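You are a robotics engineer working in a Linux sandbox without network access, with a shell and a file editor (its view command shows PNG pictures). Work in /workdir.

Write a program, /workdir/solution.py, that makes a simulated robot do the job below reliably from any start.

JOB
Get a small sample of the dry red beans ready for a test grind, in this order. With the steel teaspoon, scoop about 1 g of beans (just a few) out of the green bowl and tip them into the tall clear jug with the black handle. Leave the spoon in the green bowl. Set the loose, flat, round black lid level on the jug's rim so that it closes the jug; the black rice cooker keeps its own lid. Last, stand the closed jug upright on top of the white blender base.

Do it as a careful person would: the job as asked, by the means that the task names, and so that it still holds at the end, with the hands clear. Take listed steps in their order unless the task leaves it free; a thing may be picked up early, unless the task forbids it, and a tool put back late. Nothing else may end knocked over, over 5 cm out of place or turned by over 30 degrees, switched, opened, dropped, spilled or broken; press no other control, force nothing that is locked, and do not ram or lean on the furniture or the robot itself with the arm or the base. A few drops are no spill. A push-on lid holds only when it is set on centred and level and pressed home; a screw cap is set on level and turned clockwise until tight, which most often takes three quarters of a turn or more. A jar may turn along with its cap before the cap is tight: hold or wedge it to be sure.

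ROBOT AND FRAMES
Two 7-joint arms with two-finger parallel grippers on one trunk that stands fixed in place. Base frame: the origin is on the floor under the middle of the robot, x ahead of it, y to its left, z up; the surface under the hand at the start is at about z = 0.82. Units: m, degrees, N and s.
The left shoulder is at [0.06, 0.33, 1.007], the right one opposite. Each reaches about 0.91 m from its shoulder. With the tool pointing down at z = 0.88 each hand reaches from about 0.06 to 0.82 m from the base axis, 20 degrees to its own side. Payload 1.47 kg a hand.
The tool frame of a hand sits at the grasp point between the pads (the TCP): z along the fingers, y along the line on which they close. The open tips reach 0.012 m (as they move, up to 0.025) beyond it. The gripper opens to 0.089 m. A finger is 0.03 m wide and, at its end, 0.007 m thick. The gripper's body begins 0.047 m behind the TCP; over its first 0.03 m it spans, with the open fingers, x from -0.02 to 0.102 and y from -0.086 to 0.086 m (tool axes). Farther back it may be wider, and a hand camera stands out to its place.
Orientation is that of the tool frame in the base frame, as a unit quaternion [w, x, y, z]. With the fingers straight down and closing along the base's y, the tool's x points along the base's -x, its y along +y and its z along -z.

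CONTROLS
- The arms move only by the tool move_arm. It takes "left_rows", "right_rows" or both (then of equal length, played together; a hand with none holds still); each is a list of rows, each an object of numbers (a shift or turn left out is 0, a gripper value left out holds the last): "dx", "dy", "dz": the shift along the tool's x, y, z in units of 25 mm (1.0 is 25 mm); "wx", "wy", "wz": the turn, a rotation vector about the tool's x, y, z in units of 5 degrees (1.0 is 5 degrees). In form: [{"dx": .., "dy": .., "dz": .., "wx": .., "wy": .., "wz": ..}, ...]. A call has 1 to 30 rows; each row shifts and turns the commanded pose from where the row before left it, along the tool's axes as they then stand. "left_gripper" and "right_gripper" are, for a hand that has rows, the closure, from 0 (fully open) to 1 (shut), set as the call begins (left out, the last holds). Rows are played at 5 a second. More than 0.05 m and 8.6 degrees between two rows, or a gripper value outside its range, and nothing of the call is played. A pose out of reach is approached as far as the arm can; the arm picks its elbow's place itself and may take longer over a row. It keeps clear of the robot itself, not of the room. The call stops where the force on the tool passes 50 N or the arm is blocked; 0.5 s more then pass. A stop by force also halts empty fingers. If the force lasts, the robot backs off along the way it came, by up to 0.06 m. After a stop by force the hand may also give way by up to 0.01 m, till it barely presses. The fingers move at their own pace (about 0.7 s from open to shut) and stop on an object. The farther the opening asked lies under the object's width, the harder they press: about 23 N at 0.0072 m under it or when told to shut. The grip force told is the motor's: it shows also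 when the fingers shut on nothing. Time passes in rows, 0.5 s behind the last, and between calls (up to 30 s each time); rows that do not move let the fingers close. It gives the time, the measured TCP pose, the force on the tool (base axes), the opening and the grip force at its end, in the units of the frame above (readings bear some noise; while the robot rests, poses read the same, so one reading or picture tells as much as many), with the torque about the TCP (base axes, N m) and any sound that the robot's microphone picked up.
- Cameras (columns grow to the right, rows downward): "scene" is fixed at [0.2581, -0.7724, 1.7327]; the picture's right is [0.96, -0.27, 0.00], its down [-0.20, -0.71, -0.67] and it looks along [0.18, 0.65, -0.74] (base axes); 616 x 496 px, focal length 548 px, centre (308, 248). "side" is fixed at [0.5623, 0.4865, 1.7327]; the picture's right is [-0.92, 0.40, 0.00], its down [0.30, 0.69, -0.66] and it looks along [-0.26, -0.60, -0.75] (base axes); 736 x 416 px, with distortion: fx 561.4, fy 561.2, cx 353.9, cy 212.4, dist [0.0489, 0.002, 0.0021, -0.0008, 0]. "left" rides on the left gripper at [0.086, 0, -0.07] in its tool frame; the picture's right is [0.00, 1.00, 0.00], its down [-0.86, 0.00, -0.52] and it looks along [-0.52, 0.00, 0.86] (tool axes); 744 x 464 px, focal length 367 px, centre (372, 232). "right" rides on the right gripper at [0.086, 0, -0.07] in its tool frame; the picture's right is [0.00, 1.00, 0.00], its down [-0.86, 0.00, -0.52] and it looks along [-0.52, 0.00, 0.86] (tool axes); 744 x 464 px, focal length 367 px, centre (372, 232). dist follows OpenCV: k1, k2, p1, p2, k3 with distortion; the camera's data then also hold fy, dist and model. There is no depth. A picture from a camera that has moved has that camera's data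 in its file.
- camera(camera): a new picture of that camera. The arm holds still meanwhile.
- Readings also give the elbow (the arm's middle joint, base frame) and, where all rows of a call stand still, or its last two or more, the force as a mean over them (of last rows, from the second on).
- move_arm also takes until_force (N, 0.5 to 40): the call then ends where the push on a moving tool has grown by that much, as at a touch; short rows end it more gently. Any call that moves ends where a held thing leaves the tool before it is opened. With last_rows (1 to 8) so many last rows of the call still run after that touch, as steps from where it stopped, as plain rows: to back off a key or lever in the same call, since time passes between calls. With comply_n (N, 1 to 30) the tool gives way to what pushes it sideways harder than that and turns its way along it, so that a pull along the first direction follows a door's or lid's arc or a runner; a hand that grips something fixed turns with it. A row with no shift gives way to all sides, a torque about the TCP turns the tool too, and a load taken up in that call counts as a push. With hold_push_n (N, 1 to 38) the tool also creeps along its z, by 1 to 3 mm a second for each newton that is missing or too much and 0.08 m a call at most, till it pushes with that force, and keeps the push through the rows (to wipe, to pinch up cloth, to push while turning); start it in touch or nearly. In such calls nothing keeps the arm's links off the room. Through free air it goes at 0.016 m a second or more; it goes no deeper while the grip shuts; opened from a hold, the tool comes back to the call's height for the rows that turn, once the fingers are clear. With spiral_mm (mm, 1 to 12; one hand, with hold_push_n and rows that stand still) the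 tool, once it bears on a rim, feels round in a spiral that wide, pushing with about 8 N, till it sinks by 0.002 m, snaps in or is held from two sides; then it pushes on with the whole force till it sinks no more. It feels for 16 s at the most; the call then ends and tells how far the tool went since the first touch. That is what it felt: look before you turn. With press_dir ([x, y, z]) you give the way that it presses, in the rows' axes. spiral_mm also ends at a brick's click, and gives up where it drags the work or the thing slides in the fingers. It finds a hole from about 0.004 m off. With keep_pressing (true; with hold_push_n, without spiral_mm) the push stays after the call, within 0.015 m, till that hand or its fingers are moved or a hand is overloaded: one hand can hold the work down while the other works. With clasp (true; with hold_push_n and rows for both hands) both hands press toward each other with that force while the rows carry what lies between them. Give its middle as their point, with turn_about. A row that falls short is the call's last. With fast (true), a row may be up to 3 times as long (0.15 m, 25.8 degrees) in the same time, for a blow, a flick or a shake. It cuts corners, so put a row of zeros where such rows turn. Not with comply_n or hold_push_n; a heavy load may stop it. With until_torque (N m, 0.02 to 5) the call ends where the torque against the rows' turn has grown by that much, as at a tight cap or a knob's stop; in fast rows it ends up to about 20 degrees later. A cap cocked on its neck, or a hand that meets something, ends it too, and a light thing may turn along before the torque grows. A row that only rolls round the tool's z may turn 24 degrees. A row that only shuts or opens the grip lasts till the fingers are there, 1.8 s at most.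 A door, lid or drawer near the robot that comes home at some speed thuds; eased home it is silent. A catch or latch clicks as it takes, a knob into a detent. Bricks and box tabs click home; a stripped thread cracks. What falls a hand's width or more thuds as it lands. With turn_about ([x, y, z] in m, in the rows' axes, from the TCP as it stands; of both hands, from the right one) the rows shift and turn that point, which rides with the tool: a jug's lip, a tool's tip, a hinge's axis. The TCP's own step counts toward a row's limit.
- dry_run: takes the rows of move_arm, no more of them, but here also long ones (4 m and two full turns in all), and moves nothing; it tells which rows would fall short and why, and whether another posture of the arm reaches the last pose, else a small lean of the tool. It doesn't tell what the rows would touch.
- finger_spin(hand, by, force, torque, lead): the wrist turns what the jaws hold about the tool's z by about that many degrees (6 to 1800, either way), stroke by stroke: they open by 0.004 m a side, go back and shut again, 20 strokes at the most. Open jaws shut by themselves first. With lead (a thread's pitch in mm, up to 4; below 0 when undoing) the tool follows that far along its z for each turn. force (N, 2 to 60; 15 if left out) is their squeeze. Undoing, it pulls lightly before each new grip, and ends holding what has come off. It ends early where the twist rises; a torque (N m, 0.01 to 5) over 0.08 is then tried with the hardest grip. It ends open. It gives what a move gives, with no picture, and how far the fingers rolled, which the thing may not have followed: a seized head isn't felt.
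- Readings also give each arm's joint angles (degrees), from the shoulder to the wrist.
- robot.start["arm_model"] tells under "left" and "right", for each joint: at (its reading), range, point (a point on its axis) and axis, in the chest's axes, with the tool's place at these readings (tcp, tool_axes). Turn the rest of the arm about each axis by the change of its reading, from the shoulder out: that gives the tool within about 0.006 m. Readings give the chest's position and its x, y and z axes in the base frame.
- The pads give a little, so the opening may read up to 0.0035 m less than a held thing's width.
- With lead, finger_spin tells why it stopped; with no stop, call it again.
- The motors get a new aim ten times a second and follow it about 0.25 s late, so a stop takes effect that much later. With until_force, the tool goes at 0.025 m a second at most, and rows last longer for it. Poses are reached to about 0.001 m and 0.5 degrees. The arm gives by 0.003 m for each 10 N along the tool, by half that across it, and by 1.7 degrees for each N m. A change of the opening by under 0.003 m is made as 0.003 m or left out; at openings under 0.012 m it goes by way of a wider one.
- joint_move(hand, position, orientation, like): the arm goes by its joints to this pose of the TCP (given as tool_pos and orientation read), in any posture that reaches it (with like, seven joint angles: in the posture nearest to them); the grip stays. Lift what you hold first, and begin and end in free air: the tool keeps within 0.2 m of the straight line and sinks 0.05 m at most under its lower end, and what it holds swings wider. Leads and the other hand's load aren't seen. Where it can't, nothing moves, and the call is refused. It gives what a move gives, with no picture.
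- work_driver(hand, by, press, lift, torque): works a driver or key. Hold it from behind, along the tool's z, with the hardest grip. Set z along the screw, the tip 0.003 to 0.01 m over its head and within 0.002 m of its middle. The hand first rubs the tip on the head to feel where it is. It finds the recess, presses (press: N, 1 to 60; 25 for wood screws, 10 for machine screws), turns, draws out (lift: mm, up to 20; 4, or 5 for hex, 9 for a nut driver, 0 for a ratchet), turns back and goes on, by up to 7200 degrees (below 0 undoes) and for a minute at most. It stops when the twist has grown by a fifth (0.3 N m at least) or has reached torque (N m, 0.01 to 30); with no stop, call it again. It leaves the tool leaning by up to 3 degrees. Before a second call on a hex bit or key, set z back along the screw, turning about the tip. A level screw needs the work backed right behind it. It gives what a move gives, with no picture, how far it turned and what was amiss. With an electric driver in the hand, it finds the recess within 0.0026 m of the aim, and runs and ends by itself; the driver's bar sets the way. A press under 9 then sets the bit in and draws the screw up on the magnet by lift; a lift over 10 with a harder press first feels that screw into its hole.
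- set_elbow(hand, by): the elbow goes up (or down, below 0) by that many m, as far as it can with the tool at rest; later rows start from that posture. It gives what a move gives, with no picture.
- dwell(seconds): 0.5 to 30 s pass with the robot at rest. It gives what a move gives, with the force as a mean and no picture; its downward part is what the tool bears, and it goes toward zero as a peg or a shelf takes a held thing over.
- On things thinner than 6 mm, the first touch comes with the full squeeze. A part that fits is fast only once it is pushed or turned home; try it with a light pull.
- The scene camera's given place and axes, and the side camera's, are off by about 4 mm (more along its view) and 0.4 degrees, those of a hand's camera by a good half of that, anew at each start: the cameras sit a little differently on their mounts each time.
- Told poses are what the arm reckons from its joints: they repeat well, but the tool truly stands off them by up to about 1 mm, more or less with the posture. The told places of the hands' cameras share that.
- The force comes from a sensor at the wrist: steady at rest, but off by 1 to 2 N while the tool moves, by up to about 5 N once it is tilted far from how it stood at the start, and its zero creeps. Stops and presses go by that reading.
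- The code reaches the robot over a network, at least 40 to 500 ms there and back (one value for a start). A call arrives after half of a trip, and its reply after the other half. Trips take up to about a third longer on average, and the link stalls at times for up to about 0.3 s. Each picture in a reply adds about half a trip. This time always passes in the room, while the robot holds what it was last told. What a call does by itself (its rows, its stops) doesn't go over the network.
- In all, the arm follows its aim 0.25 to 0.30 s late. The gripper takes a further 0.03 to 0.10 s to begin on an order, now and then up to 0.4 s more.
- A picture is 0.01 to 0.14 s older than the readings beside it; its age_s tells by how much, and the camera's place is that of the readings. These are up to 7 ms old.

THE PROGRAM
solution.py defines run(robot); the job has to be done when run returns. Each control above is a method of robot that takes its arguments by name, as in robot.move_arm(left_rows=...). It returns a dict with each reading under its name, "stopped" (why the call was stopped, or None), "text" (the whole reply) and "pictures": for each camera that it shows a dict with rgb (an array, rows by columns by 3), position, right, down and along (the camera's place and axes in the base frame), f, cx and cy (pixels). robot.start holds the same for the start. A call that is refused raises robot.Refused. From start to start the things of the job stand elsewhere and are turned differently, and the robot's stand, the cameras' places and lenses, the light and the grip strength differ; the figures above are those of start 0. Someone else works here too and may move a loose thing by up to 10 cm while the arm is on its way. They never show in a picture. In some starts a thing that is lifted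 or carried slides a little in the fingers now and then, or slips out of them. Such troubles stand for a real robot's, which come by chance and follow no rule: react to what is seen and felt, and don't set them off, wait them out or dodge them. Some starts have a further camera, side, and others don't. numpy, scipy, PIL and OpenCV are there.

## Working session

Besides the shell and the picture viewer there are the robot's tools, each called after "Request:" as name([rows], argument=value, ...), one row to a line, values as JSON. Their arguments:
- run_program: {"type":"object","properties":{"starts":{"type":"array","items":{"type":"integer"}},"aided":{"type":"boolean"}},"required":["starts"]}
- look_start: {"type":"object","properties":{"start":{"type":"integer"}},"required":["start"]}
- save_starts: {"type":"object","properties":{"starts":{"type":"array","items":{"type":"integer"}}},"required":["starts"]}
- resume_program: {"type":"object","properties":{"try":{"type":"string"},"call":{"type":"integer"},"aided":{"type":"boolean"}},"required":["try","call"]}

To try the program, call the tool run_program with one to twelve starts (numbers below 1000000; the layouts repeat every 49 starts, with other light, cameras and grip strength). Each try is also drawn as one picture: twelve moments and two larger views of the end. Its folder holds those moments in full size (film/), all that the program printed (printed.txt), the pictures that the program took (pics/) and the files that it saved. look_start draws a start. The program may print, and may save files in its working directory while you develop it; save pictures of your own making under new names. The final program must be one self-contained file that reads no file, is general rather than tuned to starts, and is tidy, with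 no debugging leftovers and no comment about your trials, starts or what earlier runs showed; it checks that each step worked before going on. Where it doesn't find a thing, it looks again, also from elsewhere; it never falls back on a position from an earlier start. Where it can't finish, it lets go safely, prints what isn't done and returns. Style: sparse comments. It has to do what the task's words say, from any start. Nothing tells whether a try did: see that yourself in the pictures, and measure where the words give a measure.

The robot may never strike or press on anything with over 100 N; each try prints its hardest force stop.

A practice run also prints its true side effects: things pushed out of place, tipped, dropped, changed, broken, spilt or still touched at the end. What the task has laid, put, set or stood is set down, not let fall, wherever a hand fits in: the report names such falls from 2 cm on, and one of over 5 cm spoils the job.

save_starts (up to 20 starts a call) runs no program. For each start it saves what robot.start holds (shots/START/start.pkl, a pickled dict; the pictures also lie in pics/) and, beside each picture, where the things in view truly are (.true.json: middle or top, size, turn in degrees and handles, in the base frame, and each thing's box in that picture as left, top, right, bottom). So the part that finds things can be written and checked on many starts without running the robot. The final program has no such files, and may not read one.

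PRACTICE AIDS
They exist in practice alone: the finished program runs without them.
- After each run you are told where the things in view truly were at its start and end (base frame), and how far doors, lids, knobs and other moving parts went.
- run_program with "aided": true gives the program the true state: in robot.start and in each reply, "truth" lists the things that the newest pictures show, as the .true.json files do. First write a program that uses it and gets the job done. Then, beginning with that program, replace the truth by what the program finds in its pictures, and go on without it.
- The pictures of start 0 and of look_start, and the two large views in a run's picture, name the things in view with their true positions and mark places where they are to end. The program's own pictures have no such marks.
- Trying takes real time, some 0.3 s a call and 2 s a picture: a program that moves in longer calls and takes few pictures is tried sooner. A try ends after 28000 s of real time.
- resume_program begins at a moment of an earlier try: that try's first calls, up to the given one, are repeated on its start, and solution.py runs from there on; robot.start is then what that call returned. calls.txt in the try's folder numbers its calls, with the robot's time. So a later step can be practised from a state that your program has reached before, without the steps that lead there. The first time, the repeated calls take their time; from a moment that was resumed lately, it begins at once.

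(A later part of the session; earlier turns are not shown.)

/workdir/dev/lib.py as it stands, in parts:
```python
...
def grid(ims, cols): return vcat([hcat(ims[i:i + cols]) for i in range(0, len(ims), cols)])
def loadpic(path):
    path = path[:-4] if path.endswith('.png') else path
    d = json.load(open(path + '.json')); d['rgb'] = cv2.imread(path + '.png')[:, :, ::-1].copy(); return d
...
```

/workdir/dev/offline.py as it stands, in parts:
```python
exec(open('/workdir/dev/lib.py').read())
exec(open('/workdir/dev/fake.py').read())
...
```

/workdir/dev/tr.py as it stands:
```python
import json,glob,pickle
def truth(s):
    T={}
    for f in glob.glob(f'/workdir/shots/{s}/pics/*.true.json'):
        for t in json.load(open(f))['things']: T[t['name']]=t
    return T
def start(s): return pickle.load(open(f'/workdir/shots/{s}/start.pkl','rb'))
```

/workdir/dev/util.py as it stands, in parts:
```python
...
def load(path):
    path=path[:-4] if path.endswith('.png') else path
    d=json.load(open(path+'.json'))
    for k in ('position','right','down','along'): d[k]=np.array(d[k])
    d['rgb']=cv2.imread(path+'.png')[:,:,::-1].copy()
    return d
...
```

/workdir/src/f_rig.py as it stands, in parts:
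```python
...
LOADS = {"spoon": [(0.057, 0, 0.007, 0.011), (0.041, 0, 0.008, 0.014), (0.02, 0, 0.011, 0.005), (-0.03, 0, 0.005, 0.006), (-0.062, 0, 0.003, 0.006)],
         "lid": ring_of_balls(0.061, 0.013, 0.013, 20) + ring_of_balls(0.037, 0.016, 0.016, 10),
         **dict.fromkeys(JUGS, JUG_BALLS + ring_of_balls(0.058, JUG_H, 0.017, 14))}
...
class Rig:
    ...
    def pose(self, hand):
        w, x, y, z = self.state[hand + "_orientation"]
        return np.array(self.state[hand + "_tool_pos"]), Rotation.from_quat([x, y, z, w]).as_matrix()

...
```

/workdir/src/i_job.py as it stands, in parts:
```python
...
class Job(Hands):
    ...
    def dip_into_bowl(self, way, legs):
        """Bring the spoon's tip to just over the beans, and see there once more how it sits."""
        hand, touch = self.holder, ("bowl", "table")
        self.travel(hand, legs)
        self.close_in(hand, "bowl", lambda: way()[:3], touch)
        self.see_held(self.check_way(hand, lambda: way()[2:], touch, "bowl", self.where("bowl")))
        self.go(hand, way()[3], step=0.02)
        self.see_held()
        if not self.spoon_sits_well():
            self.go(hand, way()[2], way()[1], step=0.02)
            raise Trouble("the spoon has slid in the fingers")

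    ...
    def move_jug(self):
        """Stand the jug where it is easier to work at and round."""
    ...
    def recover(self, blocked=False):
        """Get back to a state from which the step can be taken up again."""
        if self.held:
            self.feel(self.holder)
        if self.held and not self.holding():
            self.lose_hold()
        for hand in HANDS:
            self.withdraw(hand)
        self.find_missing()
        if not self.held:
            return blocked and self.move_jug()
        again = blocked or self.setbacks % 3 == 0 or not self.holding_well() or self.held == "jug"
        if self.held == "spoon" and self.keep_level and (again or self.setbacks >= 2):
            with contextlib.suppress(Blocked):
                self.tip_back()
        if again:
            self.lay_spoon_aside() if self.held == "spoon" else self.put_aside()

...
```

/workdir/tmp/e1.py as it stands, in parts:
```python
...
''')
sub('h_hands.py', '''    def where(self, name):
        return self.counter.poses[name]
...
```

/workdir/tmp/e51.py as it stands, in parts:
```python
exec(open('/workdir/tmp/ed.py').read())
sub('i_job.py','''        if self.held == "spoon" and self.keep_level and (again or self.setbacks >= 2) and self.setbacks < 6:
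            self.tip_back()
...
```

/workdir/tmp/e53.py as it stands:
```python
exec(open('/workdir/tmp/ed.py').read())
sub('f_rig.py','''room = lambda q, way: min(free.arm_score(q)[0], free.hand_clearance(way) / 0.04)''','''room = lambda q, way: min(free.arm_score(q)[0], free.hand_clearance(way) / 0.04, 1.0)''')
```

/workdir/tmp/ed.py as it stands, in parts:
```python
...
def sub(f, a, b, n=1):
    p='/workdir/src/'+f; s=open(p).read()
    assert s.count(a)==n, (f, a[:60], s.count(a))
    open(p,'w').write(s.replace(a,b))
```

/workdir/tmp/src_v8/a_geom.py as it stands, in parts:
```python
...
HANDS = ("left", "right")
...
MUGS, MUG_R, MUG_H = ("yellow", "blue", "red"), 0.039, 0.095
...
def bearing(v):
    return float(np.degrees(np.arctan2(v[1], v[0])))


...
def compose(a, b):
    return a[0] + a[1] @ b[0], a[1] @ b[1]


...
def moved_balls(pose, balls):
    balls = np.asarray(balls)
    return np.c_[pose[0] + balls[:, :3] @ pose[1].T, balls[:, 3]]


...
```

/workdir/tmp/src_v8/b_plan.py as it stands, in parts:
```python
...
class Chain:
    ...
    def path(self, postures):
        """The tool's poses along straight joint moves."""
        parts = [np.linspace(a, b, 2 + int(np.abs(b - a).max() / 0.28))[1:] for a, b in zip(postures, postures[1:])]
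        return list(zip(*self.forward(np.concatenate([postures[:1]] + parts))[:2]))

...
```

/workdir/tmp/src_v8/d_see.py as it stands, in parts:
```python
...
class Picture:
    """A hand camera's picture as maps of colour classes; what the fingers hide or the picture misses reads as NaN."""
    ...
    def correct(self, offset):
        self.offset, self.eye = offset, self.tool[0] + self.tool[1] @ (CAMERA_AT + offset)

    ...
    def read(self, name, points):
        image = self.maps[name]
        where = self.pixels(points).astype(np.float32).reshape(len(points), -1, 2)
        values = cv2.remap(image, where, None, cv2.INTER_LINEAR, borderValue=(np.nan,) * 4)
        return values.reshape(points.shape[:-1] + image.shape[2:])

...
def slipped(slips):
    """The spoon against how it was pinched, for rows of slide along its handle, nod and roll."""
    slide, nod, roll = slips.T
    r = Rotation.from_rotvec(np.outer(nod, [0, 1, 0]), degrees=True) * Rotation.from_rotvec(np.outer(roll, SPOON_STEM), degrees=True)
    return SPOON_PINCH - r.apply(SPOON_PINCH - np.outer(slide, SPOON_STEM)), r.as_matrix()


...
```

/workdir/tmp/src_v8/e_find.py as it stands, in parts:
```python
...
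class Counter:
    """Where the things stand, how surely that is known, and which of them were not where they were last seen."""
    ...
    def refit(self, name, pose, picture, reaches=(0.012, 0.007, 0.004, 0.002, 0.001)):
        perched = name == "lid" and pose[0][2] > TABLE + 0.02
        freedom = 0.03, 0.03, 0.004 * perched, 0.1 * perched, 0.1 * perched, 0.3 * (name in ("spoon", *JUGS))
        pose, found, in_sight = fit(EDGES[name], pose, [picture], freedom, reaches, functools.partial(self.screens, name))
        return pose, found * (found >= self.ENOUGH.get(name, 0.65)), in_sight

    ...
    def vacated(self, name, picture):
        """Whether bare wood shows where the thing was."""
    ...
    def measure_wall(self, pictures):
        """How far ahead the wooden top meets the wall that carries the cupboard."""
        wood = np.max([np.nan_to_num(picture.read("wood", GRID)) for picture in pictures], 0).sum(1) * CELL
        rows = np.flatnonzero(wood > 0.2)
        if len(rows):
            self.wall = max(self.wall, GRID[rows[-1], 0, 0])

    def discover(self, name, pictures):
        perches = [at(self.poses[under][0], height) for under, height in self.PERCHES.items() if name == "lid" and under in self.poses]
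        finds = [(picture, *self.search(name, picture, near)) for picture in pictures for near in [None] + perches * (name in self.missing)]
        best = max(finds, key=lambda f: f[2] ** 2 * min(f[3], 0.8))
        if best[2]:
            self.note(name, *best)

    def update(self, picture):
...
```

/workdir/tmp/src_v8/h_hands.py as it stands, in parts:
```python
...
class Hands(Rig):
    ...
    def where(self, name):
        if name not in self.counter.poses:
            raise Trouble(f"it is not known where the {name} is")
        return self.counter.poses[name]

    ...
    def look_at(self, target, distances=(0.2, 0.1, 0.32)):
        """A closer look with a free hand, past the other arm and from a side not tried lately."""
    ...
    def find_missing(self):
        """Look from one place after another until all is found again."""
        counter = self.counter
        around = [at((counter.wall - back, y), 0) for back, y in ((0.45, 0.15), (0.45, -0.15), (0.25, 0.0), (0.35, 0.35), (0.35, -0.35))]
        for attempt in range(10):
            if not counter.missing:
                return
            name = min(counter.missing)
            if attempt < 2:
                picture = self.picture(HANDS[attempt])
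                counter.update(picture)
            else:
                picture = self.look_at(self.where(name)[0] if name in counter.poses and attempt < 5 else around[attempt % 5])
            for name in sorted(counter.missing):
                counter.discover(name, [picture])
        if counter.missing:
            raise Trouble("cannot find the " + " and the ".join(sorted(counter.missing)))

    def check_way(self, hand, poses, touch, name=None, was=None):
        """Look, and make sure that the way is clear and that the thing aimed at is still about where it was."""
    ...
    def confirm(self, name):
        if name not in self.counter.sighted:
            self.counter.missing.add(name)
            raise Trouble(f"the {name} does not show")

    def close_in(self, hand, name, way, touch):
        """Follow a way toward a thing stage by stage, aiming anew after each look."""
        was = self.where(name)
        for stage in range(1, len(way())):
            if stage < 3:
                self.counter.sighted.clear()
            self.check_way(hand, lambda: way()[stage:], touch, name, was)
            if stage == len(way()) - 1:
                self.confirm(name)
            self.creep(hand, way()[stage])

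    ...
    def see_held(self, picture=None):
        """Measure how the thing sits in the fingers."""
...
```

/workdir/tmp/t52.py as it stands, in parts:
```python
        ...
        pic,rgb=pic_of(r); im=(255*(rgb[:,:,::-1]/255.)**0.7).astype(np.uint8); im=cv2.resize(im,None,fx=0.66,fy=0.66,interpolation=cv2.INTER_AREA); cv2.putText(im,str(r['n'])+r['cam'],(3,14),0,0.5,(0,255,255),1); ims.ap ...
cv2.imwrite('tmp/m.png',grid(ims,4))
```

```bash
cd /workdir && cat src/e_find.py; cat > tmp/t56.py <<'EOF'
exec(open('/workdir/dev/lib.py').read())
ims=[]
for n in ('111_right','112_left','115_right','116_left','119_left','120_right'):
    im=cv2.imread(f'runs/037_start1059/pics/{n}.png'); im=cv2.resize(im,None,fx=0.85,fy=0.85,interpolation=cv2.INTER_AREA); cv2.putText(im,n,(3,14),0,0.5,(0,255,255),1); ims.append(im)
cv2.imwrite('tmp/m.png',grid(ims,3))
EOF
python3 tmp/t56.py
```

```text
# ---------------------------------------------------------------- finding things

CELL = 0.0025
GRID = level_grid(np.arange(0.1, 1.05, CELL), np.arange(-0.65, 0.6, CELL), TABLE)


def stencil(inside, around):
    return (inside / inside.sum() - around / max(around.sum(), 1)).astype(np.float32)


def round_stencil(inner, outer, margin):
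    span = np.arange(-60, 61) * CELL
    r = np.hypot(span, span[:, None])
    inside = (r >= inner) & (r <= outer)
    return stencil(inside, ~inside & (r >= inner - margin) & (r <= outer + margin))


def spoon_stencil(yaw):
    along, across, _ = np.moveaxis(level_grid(*[np.arange(-34, 35) * CELL] * 2, 0) @ attitude(yaw), 2, 0)
    x, half, _ = np.array(SPOON_SHAPE).T
    beyond = np.maximum(np.abs(across) - np.interp(along, x, half), np.abs(along) - x[-1])
    return stencil((beyond < 0) / np.interp(along, x, half + 0.004), (beyond > 0.003) & (beyond < 0.01))


def marks(name):
    """What gives a thing away from afar: (class, height, stencil) for each turn that it may have."""
    if name == "spoon":
        return {yaw: [("grey", 0.007, spoon_stencil(yaw))] for yaw in range(0, 360, 8)}
    return {0: {"bowl": [("green", 0.05, round_stencil(0, BOWL_R, 0.02))],
                "lid": [("slate", 0.02, round_stencil(0, LID_R, 0.015))],
                "base": [("white", 0.09, round_stencil(0, 0.075, 0.04)), ("white", 0.012, round_stencil(0, BASE_R, 0.02)),
                         ("black", BASE_H, round_stencil(0, DRIVE[0], 0.015))],
                "jug": [("lines", JUG_H, round_stencil(RIM[0] - 0.002, RIM[0] + 0.002, 0.006)), ("grey", CONE[1], round_stencil(0, 0.04, 0.04))],
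                "closed jug": [("slate", LID_SEAT + 0.02, round_stencil(0, LID_R, 0.015))],
                "cooker": [("black", 0.17, round_stencil(0, COOKER_R, 0.03)), ("black", 0.03, round_stencil(0, COOKER_R - 0.01, 0.03))],
                }.get(name) or [(name, 0.09, round_stencil(0, MUG_R, 0.02)), (name, 0.01, round_stencil(0, MUG_R, 0.02))]}


def likely_places(name, picture, height, near=None, count=4):
    laid, scores, turns = {}, [], marks(name)
    for signs in turns.values():
        for kind, level, _ in signs:
            if (kind, level) not in laid:
                view = np.nan_to_num(picture.read(kind, GRID + (height + level) * UP))
                laid[kind, level] = cv2.morphologyEx(view, cv2.MORPH_TOPHAT, np.ones((15, 15))) if name == "spoon" else view
        scores.append(sum(cv2.filter2D(laid[kind, level], -1, kernel) for kind, level, kernel in signs))
    score, yaws = np.max(scores, 0), np.array(list(turns))[np.argmax(scores, 0)]
    if near is not None:
        score[np.linalg.norm(GRID[..., :2] - near[:2], axis=2) > 0.15] = 0
    for _ in range(count):
        cell = np.unravel_index(score.argmax(), score.shape)
        if score[cell] < 0.15:
            break
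        yield GRID[cell] + height * UP, attitude(yaws[cell])
        score[np.linalg.norm(GRID - GRID[cell], axis=2) < 0.025] = 0


def handle_turn(kind, line, p, picture):
    """The turn at which a handle, a line of (radius, height), shows best against what is beside it."""
    yaws = np.arange(0.0, 360.0, 3.0)
    radius, _, height = resampled([(r, 0, z) for r, z in line], 16)[0].T
    points = p + radius[:, None] * heading(yaws)[:, None] + height[:, None] * UP
    aside = 0.013 * along_curve(points, np.gradient(points, axis=1), picture.eye)[1]
    on, one, other = (picture.read(kind, points + k * aside) for k in (0, 1, -1))
    return attitude(yaws[np.argmax(np.nan_to_num(on - 0.4 * (one + other)).mean(1))])


def posts_of(name, pose):
    (x, y, z), out = pose[0], pose[1][:, 0]
    rings = {"spoon": [(d, 0.012, 0, 0.014) for d in (-0.055, -0.02, 0.02, 0.05)],
             "bowl": [(0, BOWL_R, 0, BOWL_H)],
             "lid": [(0, LID_R, 0, 0.022), (0, KNOB_R, 0, LID_H)],
             "base": [(0, BASE_R, 0, BASE_H), (0, 0.12, 0.05, 0.115)],
             "cooker": [(0, COOKER_R + 0.03, 0, COOKER_H), (0, 0.06, 0, 0.25)],
             "jug": JUG_POSTS,
             "closed jug": JUG_POSTS + [(0, LID_R, JUG_H, JUG_H + 0.01), (0, KNOB_R, JUG_H, LID_SEAT + LID_H)],
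             }.get(name, [(0, MUG_R + 0.002, 0, MUG_H), (0.05, 0.011, 0.015, 0.085), (0.068, 0.011, 0.025, 0.08)])
    return [[x + d * out[0], y + d * out[1], radius, z + bottom, z + top] for d, radius, bottom, top in rings]


class Counter:
    """Where the things stand, how surely that is known, and which of them were not where they were last seen."""

    HANDLES = {"jug": ("black", HANDLE_LINE), "closed jug": ("black", HANDLE_LINE), **{c: (c, MUG_HANDLE) for c in MUGS}}
    PERCHES = {"jug": LID_SEAT + 0.004, "bowl": BOWL_H - 0.004, "base": BASE_H}  # where a dropped lid may come to rest
    ENOUGH = {"base": 0.5, "jug": 0.5, "closed jug": 0.55, "cooker": 0.25}

    def __init__(self):
        self.poses, self.doubt, self.extra = {}, {}, {}
        self.missing, self.sighted = set(), set()
        self.wall = 0.78

    def posts(self):
        return {name: posts_of(name, pose) for name, pose in self.poses.items()} | self.extra

    def posts_but(self, *names):
        return [p for name, posts in self.posts().items() if name not in names for p in posts]

    def room_at(self, point, *leaving_out):
        return float(post_gap(point[None], np.zeros(1), self.posts_but(*leaving_out)))

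    def expect(self, name, p, yaw, doubt):
        self.poses[name], self.doubt[name] = (p, attitude(yaw)), doubt

    def forget(self, name):
        self.missing.discard(name)
        return self.poses.pop(name, None)

    def screens(self, name, picture):
        return self.posts_but(name, "spoon"), np.concatenate([np.zeros((0, 4))] + [b for other, b in picture.balls.items() if other != name])

    def refit(self, name, pose, picture, reaches=(0.012, 0.007, 0.004, 0.002, 0.001)):
        perched = name == "lid" and pose[0][2] > TABLE + 0.02
        freedom = 0.03, 0.03, 0.004 * perched, 0.1 * perched, 0.1 * perched, 0.3 * (name in ("spoon", *JUGS))
        pose, found, in_sight = fit(EDGES[name], pose, [picture], freedom, reaches, functools.partial(self.screens, name))
        return pose, found * (found >= self.ENOUGH.get(name, 0.65)), in_sight

    def search(self, name, picture, near=None):
        best = None, 0.0, 0.0
        for p, r in likely_places(name, picture, 0.0 if near is None else near[2] - TABLE, near):
            if p[0] < self.wall - 0.66 or (name == "spoon" and p[1] < -0.45):
                continue
            for reaches in ((0.025, 0.015, 0.008), (0.008, 0.004, 0.003, 0.002, 0.001))[name == "spoon":]:
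                if name in self.HANDLES:
                    r = handle_turn(*self.HANDLES[name], p, picture)
                (p, r), found, in_sight = self.refit(name, (p, r), picture, reaches)
            if in_sight > (0.6 if name == "spoon" else 0.4) and found * min(in_sight, 0.8) > best[1] * min(best[2], 0.8):
                best = (p, r), found, in_sight
        return best

    def vacated(self, name, picture):
        """Whether bare wood shows where the thing was."""
        p, r = self.poses[name]
        inset = 0.002 if name == "spoon" else 0.007
        edges = EDGES[name](r.T @ (picture.eye - p))
        inside = p + np.concatenate([points - inset * normals for kind, points, normals in edges if kind != "ridge"]) @ r.T
        wood = picture.read("wood", inside)[~screened(inside, picture.eye, *self.screens(name, picture))]
        return np.nansum(wood) > max(0.45 * np.isfinite(wood).sum(), 0.2 * len(inside))

    def clear_turn(self, name, pose, picture):
        """The jug's axes by its handle alone; None where the handle does not show clearly, or may be lost against something black."""
        line = resampled([(x, 0, z) for x, z in HANDLE_LINE], 16)[0]
        light = lambda r: np.median(np.nan_to_num(picture.read("light", pose[0] + line @ r.T), nan=1.0))
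        for r in (pose[1], handle_turn(*self.HANDLES[name], pose[0], picture)):
            (_, r), found, in_sight = fit(lambda eye: [("black", *handle_edges(eye))], (pose[0], r), [picture], (0, 0, 0, 0, 0, 0.3),
                                          (0.008, 0.004, 0.002), functools.partial(self.screens, name))
            if found > 0.66 and in_sight > 0.5 and light(r) < light(self.poses.get(name, pose)[1]) + 0.3:
                return r
        return None

    def note(self, name, picture, pose, found, in_sight):
        """Keep the better of two sightings that agree. A poor one in a new place only calls for a closer look."""
        doubt = 0.0004 + picture.blur(pose[0]) / np.sqrt(found * in_sight)
        old, old_doubt = self.poses.get(name, pose), self.doubt.get(name, 1.0)
        if name in JUGS:
            r = self.clear_turn(name, pose, picture)
            unsure = r is None or (name in self.poses and doubt > 0.008 and angle_between(r, old[1]) > 15)
            pose = pose[0], old[1] if unsure else r
        agree = np.linalg.norm(pose[0] - old[0]) + 0.0005 * angle_between(pose[1], old[1]) < 1.5 * (doubt + old_doubt)
        if not agree and (doubt > 0.008 or found < 0.6):
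            SAY('   poor', name, pose[0].round(3), round(found, 2), round(doubt, 4))  #DEV
            return doubt < 0.014 and self.miss(name)
        if not agree or doubt < 1.2 * old_doubt:
            NOTE(name, self.poses.get(name), pose, found, in_sight, doubt)  #DEV
            self.poses[name], self.doubt[name] = pose, doubt
        self.sighted.add(name)
        self.missing.discard(name)

    def miss(self, name):
        if name not in MUGS:
            SAY('   missing', name)  #DEV
            self.missing.add(name)

    def measure_wall(self, pictures):
        """How far ahead the wooden top meets the wall that carries the cupboard."""
        wood = np.max([np.nan_to_num(picture.read("wood", GRID)) for picture in pictures], 0).sum(1) * CELL
        rows = np.flatnonzero(wood > 0.2)
        if len(rows):
            self.wall = max(self.wall, GRID[rows[-1], 0, 0])

    def discover(self, name, pictures):
        perches = [at(self.poses[under][0], height) for under, height in self.PERCHES.items() if name == "lid" and under in self.poses]
        finds = [(picture, *self.search(name, picture, near)) for picture in pictures for near in [None] + perches * (name in self.missing)]
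        best = max(finds, key=lambda f: f[2] ** 2 * min(f[3], 0.8))
        if best[2]:
            self.note(name, *best)

    def update(self, picture):
        for name in [n for n in self.poses if n != "cooker"]:
            pose, found, in_sight = self.refit(name, self.poses[name], picture)
            if found and in_sight > 0.3:
                if name not in MUGS:
                    self.note(name, picture, pose, found, in_sight)
            elif name in self.missing or (in_sight > 0.3 and picture.blur(self.poses[name][0]) < (0.006 if name == "spoon" else 0.02)):
                vacated = self.vacated(name, picture)
                find = self.search(name, picture, self.poses[name][0]) if vacated or in_sight > 0.45 or name in self.missing else (None, 0)
                if find[1]:
                    self.note(name, picture, *find)
                elif vacated:
                    self.miss(name)
```

View /workdir/tmp/m.png

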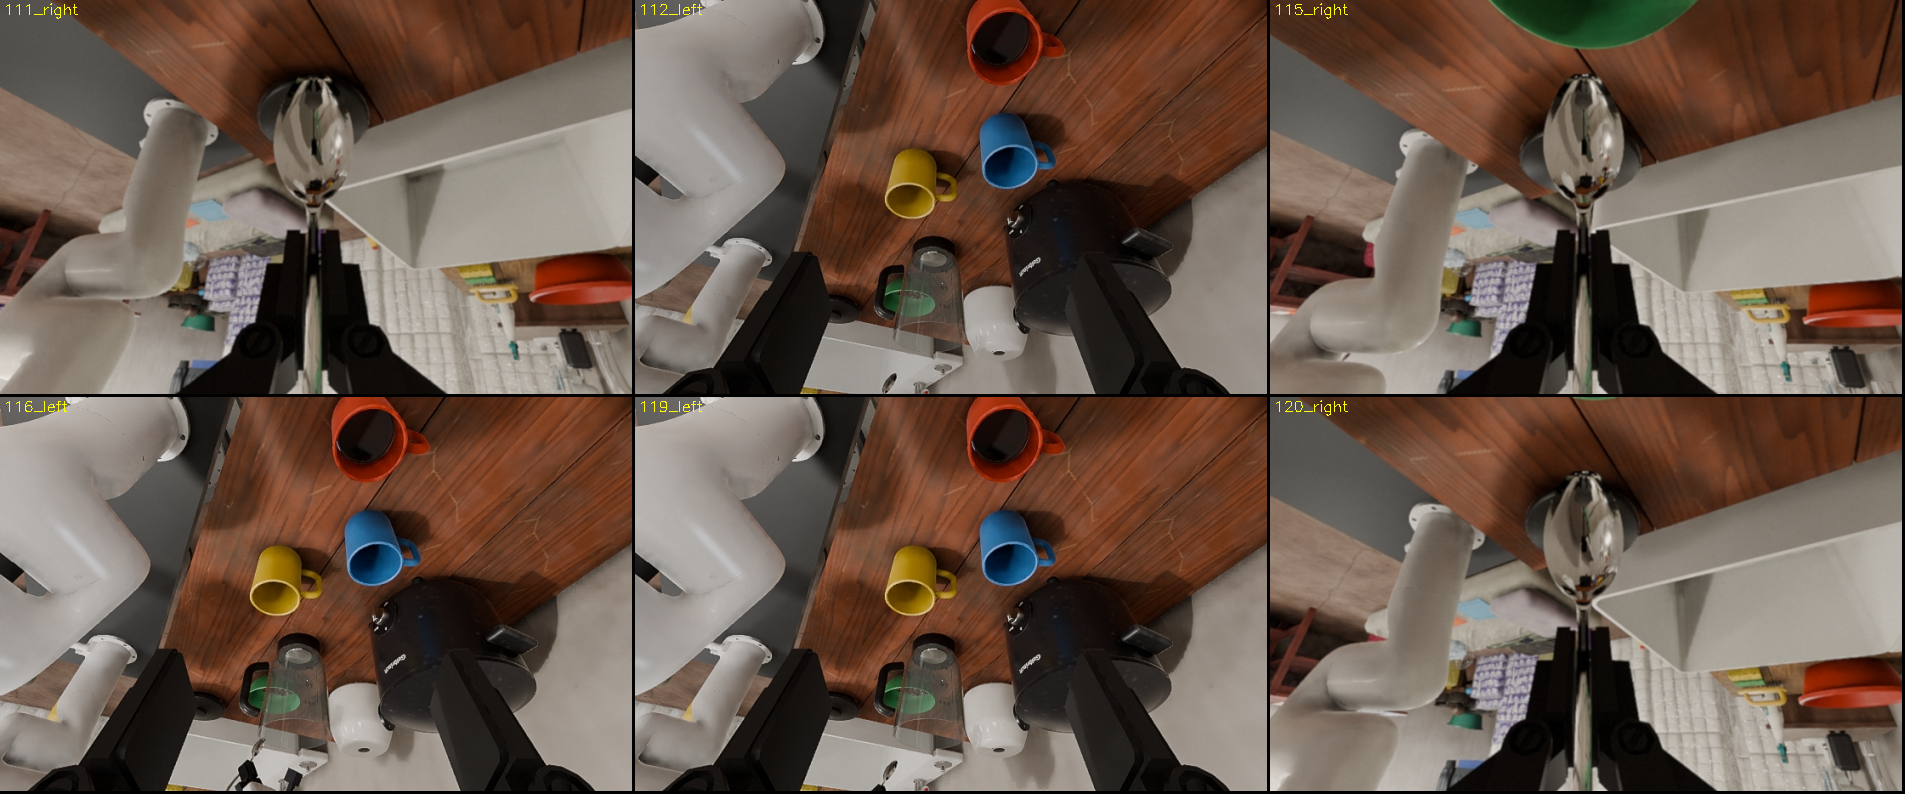

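```bash
cd /workdir && sed -n '/^class Picture/,/^def camera_offset/p' src/d_see.py | head -120; cat > tmp/t57.py <<'EOF'
exec(open('/workdir/dev/lib.py').read())
def SAY(*a): print(*a)
def NOTE(name,old,pose,f,s,d): print('   note',name,pose[0].round(3),round(f,2),round(s,2),round(d,4))
W=pickle.load(open('tmp/world.pkl','rb')); k=1059%49
P=pickle.load(open('runs/036_start1054/pics.pkl','rb')); ih=[p for p in P if p[4]=='spoon' and p[0]>100][0][6]
c=Counter(); c.wall=W[k][0]; c.poses=dict(W[k][1]); c.poses.pop('spoon'); c.doubt={n:0.003 for n in c.poses}
print({n:v[0] for n,v in c.poses.items()})
for f in sorted(glob.glob('runs/037_start1059/pics/*.png')):
    n=int(os.path.basename(f)[:3])
    if not 100<=n<=124: continue
    d=loadpic(f); right='right' in f
    pic=Picture(d,0.0067 if right else 0.089,np.zeros(3),{})
    if right: pic=Picture(d,0.0067,np.zeros(3),{'spoon':moved_balls(compose(pic.tool,ih),LOADS['spoon'])})
    print(os.path.basename(f),'lid',np.round(c.refit('lid',c.poses['lid'],pic)[1:],2),c.vacated('lid',pic)); c.update(pic); print('   ',c.missing)
EOF
OMP_NUM_THREADS=1 python3 tmp/t57.py
```

```text
class Picture:
    """A hand camera's picture as maps of colour classes; what the fingers hide or the picture misses reads as NaN."""

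    def __init__(self, data, opening, offset=np.zeros(3), balls=None):
        self.axes = Rotation.from_matrix(np.array([data["right"], data["down"], data["along"]]).T).as_matrix()
        tool = self.axes @ CAMERA_AXES.T
        self.tool = np.array(data["position"]) - tool @ CAMERA_AT, tool
        self.correct(offset)
        self.f, self.centre = data["f"], np.array([data["cx"], data["cy"]]) - 0.5
        self.opening, self.balls = opening, balls or {}
        rgb = cv2.GaussianBlur(np.asarray(data["rgb"], np.float32), (0, 0), 0.7)
        hidden = np.zeros(rgb.shape[:2], np.uint8)
        for corners in finger_boxes(opening):
            cv2.fillConvexPoly(hidden, cv2.convexHull(self.pixels(self.tool[0] + corners @ tool.T).astype(np.int32)), 1)
        hidden = cv2.dilate(hidden, np.ones((5, 5), np.uint8)) > 0
        self.maps = self.classes(rgb)
        unmasked = {"finger": 1 - ramp(self.maps["light"], 0.3, 0.9), "bare": self.maps["rgb"].copy()}
        for image in self.maps.values():
            image[hidden] = np.nan
        self.maps.update(unmasked)

    def correct(self, offset):
        self.offset, self.eye = offset, self.tool[0] + self.tool[1] @ (CAMERA_AT + offset)

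    @staticmethod
    def classes(rgb):
        r, g, b = np.moveaxis(rgb, 2, 0)
        warm, yellow = (r - g) / (r + g + 12), (g - b) / (g + b + 12)
        wood = (warm > 0.15) & (yellow > 0.05)
        scale = float(np.clip(np.median(r[wood]), 85, 200)) if wood.mean() > 0.05 else 120.0
        light, chroma = rgb.max(2) / scale, np.maximum(np.abs(warm), 0.7 * np.abs(yellow))
        grey = ramp(chroma, 0.19, 0.08)
        pale = (b + 0.5 * g) / scale
        slate = ramp(chroma, 0.17, 0.07) * ramp(light, 1.1, 0.7)
        glints = grey * cv2.morphologyEx(slate, cv2.MORPH_CLOSE, np.ones((13, 13)))
        return {"rgb": rgb / scale, "light": light, "grey": grey, "pale": pale, "wood": wood.astype(np.float32),
                "lines": ramp(cv2.morphologyEx(pale, cv2.MORPH_TOPHAT, np.ones((7, 7))), 0.03, 0.15),
                "black": ramp(np.ptp(rgb, axis=2) / scale, 0.22, 0.11) * ramp(light, 1.0, 0.6),
                "slate": np.maximum(slate, glints),
                "white": ramp(chroma, 0.13, 0.07) * ramp(light, 0.55, 0.85),
                "green": ramp((g - np.maximum(r, b)) / (g + 20), 0.03, 0.13),
                "yellow": ramp(yellow - 1.4 * warm, 0.0, 0.12) * ramp(warm, -0.05, 0.0) * ramp(yellow, 0.1, 0.2),
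                "blue": ramp((b - r) / (b + r + 20), 0.08, 0.2) * ramp((b - g) / (b + g + 20), 0, 0.05),
                "red": ramp(warm, 0.36, 0.44) * ramp(light, 0.4, 0.6)}

    def pixels(self, points):
        c = (points - self.eye) @ self.axes
        return np.where(c[..., 2:] > 0.005, self.centre + self.f * c[..., :2] / np.maximum(c[..., 2:], 0.005), -9e3).clip(-9e3, 9e3)

    def blur(self, point):
        """How far off a place on the counter may be when it is told from this picture."""
        ray = self.eye - point
        return 0.005 * (ray @ ray) / max(ray[2], 0.1)

    def read(self, name, points):
        image = self.maps[name]
        where = self.pixels(points).astype(np.float32).reshape(len(points), -1, 2)
        values = cv2.remap(image, where, None, cv2.INTER_LINEAR, borderValue=(np.nan,) * 4)
        return values.reshape(points.shape[:-1] + image.shape[2:])

    def edges(self, kind, points, normals, reach):
        """For each point: how far along its normal the edge of that kind lies, and how clear it is (NaN: out of sight)."""
        pixel = (np.linalg.norm(points - self.eye, axis=1) / self.f)[:, None]
        spread = np.linspace(-1, 1, 41)
        offsets = spread * (reach + 1.5 * pixel)
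        look = lambda name, shift: self.read(name, points[:, None] + (offsets + shift)[..., None] * normals[:, None])
        if kind == "ridge":
            wide = 0.0022 + 1.5 * pixel
            clear = response = (look("pale", 0) - np.maximum(look("pale", -wide), look("pale", wide))) / 0.12
        else:
            colours = "bare" if kind == "finger" else "rgb"
            jump = np.abs(look(colours, -pixel) - look(colours, pixel)).sum(2)
            clear = ramp(jump, 0.03, 0.15) * (3 * jump if kind == "any" else 1.5 * (look(kind, -2.2 * pixel) - look(kind, 2.2 * pixel)))
            response = np.clip(clear, 0, 0.7) * np.sqrt(jump)
        response = np.nan_to_num(response).clip(0) * (1 - 0.4 * spread ** 2)
        rows, best = np.arange(len(points)), response.argmax(1)
        near = np.abs(offsets - offsets[rows, best, None]) <= np.maximum(1.2 * pixel, 0.06 * reach)
        weight = near * (response - 0.6 * response.max(1, keepdims=True)).clip(0) + 1e-9
        found = np.nan_to_num(clear[rows, best]).clip(0, 1)
        return (weight * offsets).sum(1) / weight.sum(1), np.where(np.isnan(clear[:, 20]), np.nan, found)


# ---------------------------------------------------------------- shapes: edges to expect, in a thing's own frame

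def along_curve(points, tangents, eye):
    normals = np.cross(points - eye, tangents)
    return points, normals / np.linalg.norm(normals, axis=-1, keepdims=True)


def outline(profile, eye, count=60):
    """Silhouette of a round body given by rings of (radius, height)."""
    out = heading(np.arange(count) * 360.0 / count)
    radius, height = np.array(profile).T
    ring = np.argmax((radius - (out @ eye)[:, None]) / np.maximum(eye[2] - height, 1e-4), 1)
    return along_curve(radius[ring, None] * out + height[ring, None] * UP, np.cross(UP, out), eye)


def resampled(corners, count):
    corners = np.array(corners, float)
    length = np.r_[0, np.cumsum(np.linalg.norm(np.diff(corners, axis=0), axis=1))]
    points = np.stack([np.interp(np.linspace(0, length[-1], count + 1), length, c) for c in corners.T], 1)
    steps = np.diff(points, axis=0)
    return points[:-1] + steps / 2, steps / np.linalg.norm(steps, axis=1, keepdims=True)


def handle_edges(eye):
    middle, tangents = resampled([(r, 0, z) for r, z in HANDLE_LINE], 30)
    rays = (middle - eye) / np.linalg.norm(middle - eye, axis=1, keepdims=True)
    middle, across = along_curve(middle, tangents, eye)
    use = np.abs(np.sum(rays * tangents, 1)) < 0.95
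    normals = np.r_[across[use], -across[use]]
    return np.tile(middle[use], (2, 1)) + HANDLE_BAR * normals, normals


def spoon_edges(eye):
    x, half, z = np.array(SPOON_SHAPE).T
    points, normals = along_curve(*resampled(np.r_[np.c_[x, -half, z], np.c_[x, half, z][::-1], [[x[0], -half[0], z[0]]]], 110), eye)
    return [("grey", points + 0.00025 * normals, normals)]


{'bowl': array([ 0.478, -0.142,  0.82 ]), 'lid': array([ 0.332, -0.358,  0.82 ]), 'base': array([ 0.718, -0.103,  0.82 ]), 'jug': array([0.47 , 0.021, 0.82 ]), 'cooker': array([0.663, 0.241, 0.82 ]), 'yellow': array([0.3313, 0.2278, 0.82  ]), 'blue': array([0.4286, 0.3609, 0.82  ])}
102_right.png lid [0. 0.] False
   note bowl [ 0.479 -0.141  0.82 ] 0.98 0.8 0.0017
    set()
103_left.png lid [0.85 0.45] False
    set()
111_right.png lid [0.91 0.73] False
    set()
112_left.png lid [0.93 0.48] False
    set()
115_right.png lid [0.82 0.67] False
    set()
116_left.png lid [0.9  0.48] False
    set()
119_left.png lid [0.97 0.48] False
    set()
120_right.png lid [0.91 0.58] False
    set()
122_left.png lid [0.9  0.48] False
    set()
124_right.png lid [0.92 0.6 ] False
    set()
```

```bash
cd /workdir && ls runs/037_start1059/pics/*.png | xargs -n1 basename | tr '\n' ' '; head -76 runs/037_start1059/calls.txt | awk '{printf "%s:%s ", $1,$4}'; cat > tmp/t58.py <<'EOF'
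exec(open('/workdir/dev/lib.py').read())
def SAY(*a): print(*a)
def NOTE(name,old,pose,f,s,d): print('   note',name,pose[0].round(3),round(bearing(pose[1][:,0])),round(f,2),round(s,2),round(d,4))
P=pickle.load(open('runs/036_start1054/pics.pkl','rb')); ih=[p for p in P if p[4]=='spoon' and p[0]>100][0][6]
F=[f for f in sorted(glob.glob('runs/037_start1059/pics/*.png')) if 'left' in f or 'right' in f]
calls=[int(l.split()[0]) for l in open('runs/037_start1059/calls.txt') if 'camera' in l]
c=Counter(); off={}
first=[Picture(loadpic(f),0.089) for f in F[:4]]; c.measure_wall(first[:2])
for i,h in enumerate(HANDS):
    both=[first[i],first[i+2]]; o,fo=zip(*map(camera_offset,both)); off[h]=np.average(o,0,np.array(fo)**4+1e-9)*(max(fo)>0.5)
    for p in both: p.correct(off[h])
for name in ("bowl","jug","lid","base","cooker",*MUGS): c.discover(name,first)
for p in first[2:]: c.update(p)
for f,n in zip(F[4:],calls[2:]):
    if n>100: break
    if not (n+1 in calls or n-1 in calls): continue
    d=loadpic(f); right='right' in f; h=HANDS[right]
    pic=Picture(d,0.0067 if right else 0.089,off[h],{})
    if right and n>22: pic.balls={'spoon':moved_balls(compose(pic.tool,ih),LOADS['spoon'])}
    print(n,os.path.basename(f)); c.update(pic)
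    if c.missing: print('   MISSING',c.missing)
EOF
OMP_NUM_THREADS=1 python3 tmp/t58.py
```

```text
000_left.png 000_right.png 000_scene.png 000_side.png 005_left.png 006_right.png 012_right.png 013_left.png 016_right.png 017_left.png 020_right.png 021_left.png 024_right.png 025_right.png 029_right.png 033_right.png 037_right.png 038_left.png 041_right.png 042_left.png 045_right.png 046_left.png 048_right.png 054_right.png 056_right.png 059_right.png 060_left.png 064_right.png 066_right.png 067_right.png 069_left.png 077_right.png 079_right.png 082_right.png 083_left.png 085_right.png 086_left.png 089_right.png 090_left.png 092_right.png 097_right.png 099_right.png 102_right.png 103_left.png 111_right.png 112_left.png 115_right.png 116_left.png 119_left.png 120_right.png 122_left.png 124_right.png 126_left.png 127_right.png 129_left.png 130_right.png 132_left.png 134_right.png 136_left.png 137_right.png 139_left.png 140_right.png 142_left.png 143_right.png 146_left.png 147_right.png 149_left.png 150_right.png 152_left.png 153_right.png 157_right.png 158_left.png 159_right.png 162_right.png 176_right.png 177_left.png 180_right.png 181_left.png 1:joint_move 2:joint_move 3:camera 4:camera 5:move_arm 6:joint_move 7:joint_move 8:camera 9:camera 10:move_arm 11:camera 12:camera 13:move_arm 14:camera 15:camera 16:move_arm 17:camera 18:camera 19:move_arm 20:move_arm 21:camera 22:move_arm 23:move_arm 24:camera 25:joint_move 26:joint_move 27:camera 28:camera 29:move_arm 30:camera 31:camera 32:move_arm 33:camera 34:camera 35:move_arm 36:camera 37:move_arm 38:move_arm 39:dwell 40:camera 41:dwell 42:camera 43:move_arm 44:camera 45:camera 46:move_arm 47:dwell 48:camera 49:dwell 50:camera 51:camera 52:camera 53:move_arm 54:move_arm 55:dwell 56:move_arm 57:dwell 58:camera 59:dwell 60:camera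 61:move_arm 62:camera 63:camera 64:move_arm 65:camera 66:camera 67:move_arm 68:camera 69:camera 70:move_arm 71:camera 72:move_arm 73:move_arm 74:dwell 75:camera 76:dwell    note bowl [ 0.478 -0.144  0.82 ] 0 1.0 1.0 0.0041
   note jug [0.47 0.02 0.82] -179 0.94 0.95 0.0043
   note lid [ 0.335 -0.359  0.82 ] 0 1.0 1.0 0.0033
   note base [ 0.72  -0.102  0.82 ] 0 0.79 0.85 0.0094
   note cooker [0.657 0.228 0.82 ] 0 0.94 0.53 0.0164
   note yellow [0.33 0.23 0.82] 21 1.0 1.0 0.004
   note blue [0.431 0.361 0.82 ] 18 0.97 1.0 0.0036
   note red [0.33  0.489 0.82 ] 18 0.96 0.6 0.006
   note lid [ 0.334 -0.359  0.82 ] 0 0.98 1.0 0.0033
   note base [ 0.72  -0.102  0.82 ] 0 0.79 0.85 0.0094
8 012_right.png
   note jug [0.468 0.02  0.82 ] 179 0.93 0.67 0.0035
9 013_left.png
11 016_right.png
   note jug [0.468 0.02  0.82 ] 179 0.96 0.47 0.0036
12 017_left.png
14 020_right.png
15 021_left.png
17 024_right.png
18 025_right.png
27 037_right.png
   note jug [0.471 0.02  0.82 ] -180 0.76 0.51 0.0038
28 038_left.png
30 041_right.png
   note bowl [ 0.478 -0.142  0.82 ] 0 1.0 0.38 0.0025
   note jug [0.473 0.018 0.82 ] -180 0.77 0.39 0.0038
31 042_left.png
33 045_right.png
   note bowl [ 0.479 -0.142  0.82 ] 0 1.0 0.42 0.0019
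34 046_left.png
44 059_right.png
   note jug [0.469 0.02  0.82 ] -180 0.84 0.8 0.0031
   note lid [ 0.331 -0.361  0.82 ] 0 0.8 0.77 0.0039
45 060_left.png
50 066_right.png
   note jug [0.469 0.021 0.82 ] -180 0.86 0.43 0.0034
51 067_right.png
   note jug [0.469 0.021 0.82 ] -180 0.85 0.43 0.0035
52 069_left.png
62 082_right.png
   note jug [0.47  0.021 0.82 ] 180 0.78 0.76 0.0033
63 083_left.png
65 085_right.png
   note jug [0.471 0.02  0.82 ] -180 0.82 0.75 0.003
66 086_left.png
68 089_right.png
   note bowl [ 0.479 -0.142  0.82 ] 0 0.96 0.43 0.0019
69 090_left.png
79 102_right.png
   note bowl [ 0.478 -0.142  0.82 ] 0 0.98 0.8 0.0016
80 103_left.png
86 111_right.png
   note lid [ 0.328 -0.365  0.82 ] 0 0.91 0.73 0.0044
87 112_left.png
89 115_right.png
   note lid [ 0.328 -0.362  0.82 ] 0 0.82 0.67 0.005
90 116_left.png
93 119_left.png
94 120_right.png
   note lid [ 0.327 -0.366  0.82 ] 0 0.94 0.58 0.0049
96 122_left.png
97 124_right.png
   note lid [ 0.328 -0.365  0.82 ] 0 0.94 0.58 0.0049
99 126_left.png
100 127_right.png
   note lid [ 0.327 -0.365  0.82 ] 0 0.94 0.58 0.0049
```

```bash
cd /workdir && cat > tmp/t59.py <<'EOF'
exec(open('/workdir/tmp/t58.py').read().replace("if n>100: break","if n>85: break").replace("def SAY(*a): print(*a)","").replace("def NOTE","def _N").replace("print(n,os.path.basename(f)); ",""))
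import copy
def SAY(*a): print(*a,end=' ')
def NOTE(name,old,pose,f,s,d): print('note',name,pose[0].round(3),round(f,2),round(s,2),round(d,4),end=' ')
pics=[]
for nme in ('111_right','112_left','115_right','116_left','119_left','120_right','122_left','124_right'):
    right='right' in nme; pics.append((nme,right,Picture(loadpic(f'runs/037_start1059/pics/{nme}.png'),0.0067 if right else 0.089,off[HANDS[right]],{})))
for s in [(0,0,0),(0,-10,0),(0,10,0),(0.008,0,0),(-0.008,0,0),(-0.005,-10,0),(0.005,10,0),(-0.008,15,0),(0.008,-15,0)]:
    cc=copy.deepcopy(c); h=compose(ih,[p[0] for p in slipped(np.array([s],float))]); print('\n',s)
    for nme,right,pic in pics:
        pic.balls={'spoon':moved_balls(compose(pic.tool,h),LOADS['spoon'])} if right else {}
        cc.update(pic); print('|',nme[:3],cc.missing or '',end=' ')
EOF
OMP_NUM_THREADS=1 python3 tmp/t59.py; sed -n '/^def screened/,/^def hanging_jug/p' src/d_see.py
```

```text
 (0, 0, 0)
note lid [ 0.328 -0.365  0.82 ] 0.91 0.73 0.0044 | 111  | 112  note lid [ 0.328 -0.362  0.82 ] 0.82 0.67 0.005 | 115  | 116  | 119  note lid [ 0.327 -0.366  0.82 ] 0.94 0.58 0.0049 | 120  | 122  note lid [ 0.328 -0.365  0.82 ] 0.94 0.58 0.0049 | 124  
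 (0, -10, 0)
note lid [ 0.328 -0.365  0.82 ] 0.91 0.73 0.0044 | 111  | 112  | 115  | 116  | 119  note lid [ 0.326 -0.366  0.82 ] 0.91 0.55 0.0051 | 120  | 122  note lid [ 0.328 -0.365  0.82 ] 0.97 0.57 0.0049 | 124  
 (0, 10, 0)
note lid [ 0.328 -0.365  0.82 ] 0.89 0.75 0.0044 | 111  | 112  note lid [ 0.328 -0.362  0.82 ] 0.78 0.77 0.0048 | 115  | 116  | 119  note lid [ 0.327 -0.365  0.82 ] 0.77 0.72 0.0049 | 120  | 122  note lid [ 0.328 -0.365  0.82 ] 0.75 0.73 0.0049 | 124  
 (0.008, 0, 0)
| 111  | 112  | 115  | 116  | 119  | 120  | 122  | 124  
 (-0.008, 0, 0)
note lid [ 0.328 -0.365  0.82 ] 0.83 0.8 0.0044 | 111  | 112  | 115  | 116  | 119  note lid [ 0.327 -0.366  0.82 ] 0.7 0.78 0.0049 | 120  | 122  note lid [ 0.328 -0.365  0.82 ] 0.7 0.78 0.0049 | 124  
 (-0.005, -10, 0)
note lid [ 0.328 -0.365  0.82 ] 0.83 0.8 0.0044 | 111  | 112  | 115  | 116  | 119  note lid [ 0.327 -0.366  0.82 ] 0.73 0.75 0.0049 | 120  | 122  note lid [ 0.328 -0.365  0.82 ] 0.73 0.75 0.0049 | 124  
 (0.005, 10, 0)
| 111  | 112  | 115  | 116  | 119  | 120  | 122  | 124  
 (-0.008, 15, 0)
note lid [ 0.328 -0.365  0.82 ] 0.8 0.83 0.0044 | 111  | 112  | 115  | 116  | 119  note lid [ 0.327 -0.366  0.82 ] 0.7 0.78 0.0049 | 120  | 122  note lid [ 0.328 -0.365  0.82 ] 0.7 0.78 0.0049 | 124  
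 (0.008, -15, 0)
| 111  | 112  | 115  | 116  | 119  | 120  | 122  | 124  def screened(points, eye, posts, balls):
    """Which points the eye cannot see for upright cylinders or balls."""
    rays, hit = (eye - points)[:, None], np.zeros(len(points), bool)
    if len(posts):
        posts = np.asarray(posts)
        away = posts[:, :2] - points[:, None, :2]
        low, high = ((posts[:, k] - points[:, 2:]) / np.maximum(rays[..., 2], 1e-6) for k in (3, 4))
        t = np.sum(away * rays[..., :2], 2) / (np.sum(rays[..., :2] ** 2, 2) + 1e-9)
        t = np.minimum(np.maximum(t, low.clip(0)), high.clip(0, 1))
        hit |= ((np.linalg.norm(away - t[..., None] * rays[..., :2], axis=2) < posts[:, 2]) & (high > 0) & (low < 1)).any(1)
    if len(balls):
        away = balls[:, :3] - points[:, None]
        t = (np.sum(away * rays, 2) / np.sum(rays ** 2, 2)).clip(0, 1)
        hit |= (np.linalg.norm(away - t[..., None] * rays, axis=2) < balls[:, 3]).any(1)
    return hit


def fit(edges, pose, pictures, freedom, reaches, screens=None, pivot=np.zeros(3)):
    """Move a shape onto its edges in pictures. Freedom: how far it may shift, and turn about the pivot, in its own axes.

    Returns the pose, the share of its edges in sight that were found, and the share in sight.
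    """
    (p, r), freedom, moved = pose, np.array(freedom, float), np.zeros(6)
    for reach in reaches:
        rows = []
        for picture in pictures:
            for kind, points, normals in edges(r.T @ (picture.eye - p)):
                world = p + points @ r.T
                miss, clear = picture.edges(kind, world, normals @ r.T, reach)
                if screens:
                    clear[screened(world, picture.eye, *screens(picture))] = np.nan
                noise = 0.0003 + 0.0035 * np.linalg.norm(world - picture.eye, axis=1)
                rows.append(np.c_[normals, np.cross(points - pivot, normals), miss, clear, noise])
        rows = np.concatenate(rows)
        in_sight = ~np.isnan(rows[:, 7])
        if in_sight.sum() < 8:
            return (p, r), 0.0, 0.0
        slope, (miss, clear, noise), step = rows[in_sight, :6] * freedom, rows[in_sight, 6:].T, np.zeros(6)
        for scale in (1.0, 0.5, 0.25, 0.25):
            weight = 0.2 * clear / (1 + ((miss - slope @ step) / (scale * reach + 0.5 * noise)) ** 2) ** 2 / noise ** 2
            step = np.linalg.solve(slope.T * weight @ slope + np.eye(6), slope.T * weight @ miss - moved)
        moved += step
        twist = Rotation.from_rotvec((freedom * step)[3:]).as_matrix()
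        p, r = compose((p, r), ((freedom * step)[:3] + pivot - twist @ pivot, twist))
    found = (clear > 0.3) & (np.abs(miss - slope @ step) < 0.0004 + noise)
    return (p, r), float(found.mean()), float(in_sight.mean())


def camera_offset(picture):
    """How far a hand's camera sits off its told place, as the fingers in its picture tell, and how well they do."""
    (p, r), found, _ = fit(lambda eye: finger_edges(picture.opening, eye), picture.tool, [picture],
                           (0.003, 0.003, 0.003, 0, 0, 0), (0.006, 0.003, 0.0015, 0.0005, 0.0003))
    return picture.offset + r.T @ (picture.tool[0] - p), found


def hanging_jug(name, pose, pictures, screens):
```

```bash
cd /workdir && cat > tmp/e54.py <<'EOF'
exec(open('/workdir/tmp/ed.py').read())
sub('h_hands.py','''            if stage == len(way()) - 1:
                self.confirm(name)
''','''            if stage == len(way()) - 1 and not self.held:
                self.confirm(name)
''')
sub('i_job.py','''        self.see_held(self.check_way(hand, lambda: way()[2:], touch, "bowl", self.where("bowl")))
''','''        self.see_held(self.check_way(hand, lambda: way()[2:], touch, "bowl", self.where("bowl")))
        self.confirm("bowl")
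''')
sub('h_hands.py','''            else:
                picture = self.look_at(self.where(name)[0] if name in counter.poses and attempt < 5 else around[attempt % 5])
''','''            else:
                try:
                    picture = self.look_at(self.where(name)[0] if name in counter.poses and attempt < 5 else around[attempt % 5])
                except Blocked:
                    continue
''')
sub('i_job.py','''        self.find_missing()
        if not self.held:
            return blocked and self.move_jug()
''','''        try:
            self.find_missing()
        except Trouble:
            if not self.held:
                raise
            blocked = True  # two free hands have more ways to look
        if not self.held:
            return blocked and self.move_jug()
''')
EOF
python3 tmp/e54.py; cat dev/injug.py; OMP_NUM_THREADS=1 python3 dev/injug.py '037_*'
```

```text
import sys, glob, json, os, cv2, numpy as np
ims=[]
for d in sorted(sum([glob.glob('runs/'+a) for a in sys.argv[1:]],[])):
    hits=[]
    for j in sorted(glob.glob(d+'/pics/*.json')):
        if 'scene' in j or 'side' in j or 'true' in j: continue
        c=json.load(open(j))
        if abs(c['position'][2]-1.195)<0.003 and 15<np.degrees(np.arccos(-c['along'][2]))<26: hits.append((j,c))
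    if not hits: print(d,'none'); continue
    j,c=hits[-1]
    A=np.array([c['right'],c['down'],c['along']]); v=A@np.array([0,0,-1.0]); u=np.array([c['cx'],c['cy']])+c['f']*v[:2]/v[2]
    im=cv2.imread(j[:-5]+'.png'); h=60
    crop=cv2.getRectSubPix(im,(2*h,2*h),tuple(map(float,u)))
    crop=cv2.resize(crop,(400,400),interpolation=cv2.INTER_CUBIC)
    crop=(255*(crop/255.0)**0.7).astype(np.uint8)
    cv2.putText(crop,os.path.basename(d)+' '+os.path.basename(j)[:-5],(4,16),0,0.5,(0,255,255),1)
    ims.append(crop); print(d,len(hits),j)
while len(ims)%4: ims.append(np.zeros_like(ims[0]))
cv2.imwrite('tmp/m.png',np.vstack([np.hstack(ims[i:i+4]) for i in range(0,len(ims),4)]))
runs/037_start1053 1 runs/037_start1053/pics/381_left.json
runs/037_start1058 1 runs/037_start1058/pics/190_left.json
runs/037_start1059 none
runs/037_start1060 1 runs/037_start1060/pics/271_right.json
runs/037_start1061 1 runs/037_start1061/pics/461_left.json
runs/037_start1062 1 runs/037_start1062/pics/102_left.json
runs/037_start1063 1 runs/037_start1063/pics/129_right.json
runs/037_start1064 1 runs/037_start1064/pics/337_right.json
runs/037_start1065 1 runs/037_start1065/pics/443_right.json
runs/037_start1066 1 runs/037_start1066/pics/074_right.json
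runs/037_start1067 1 runs/037_start1067/pics/534_left.json
runs/037_start1068 1 runs/037_start1068/pics/387_left.json
```

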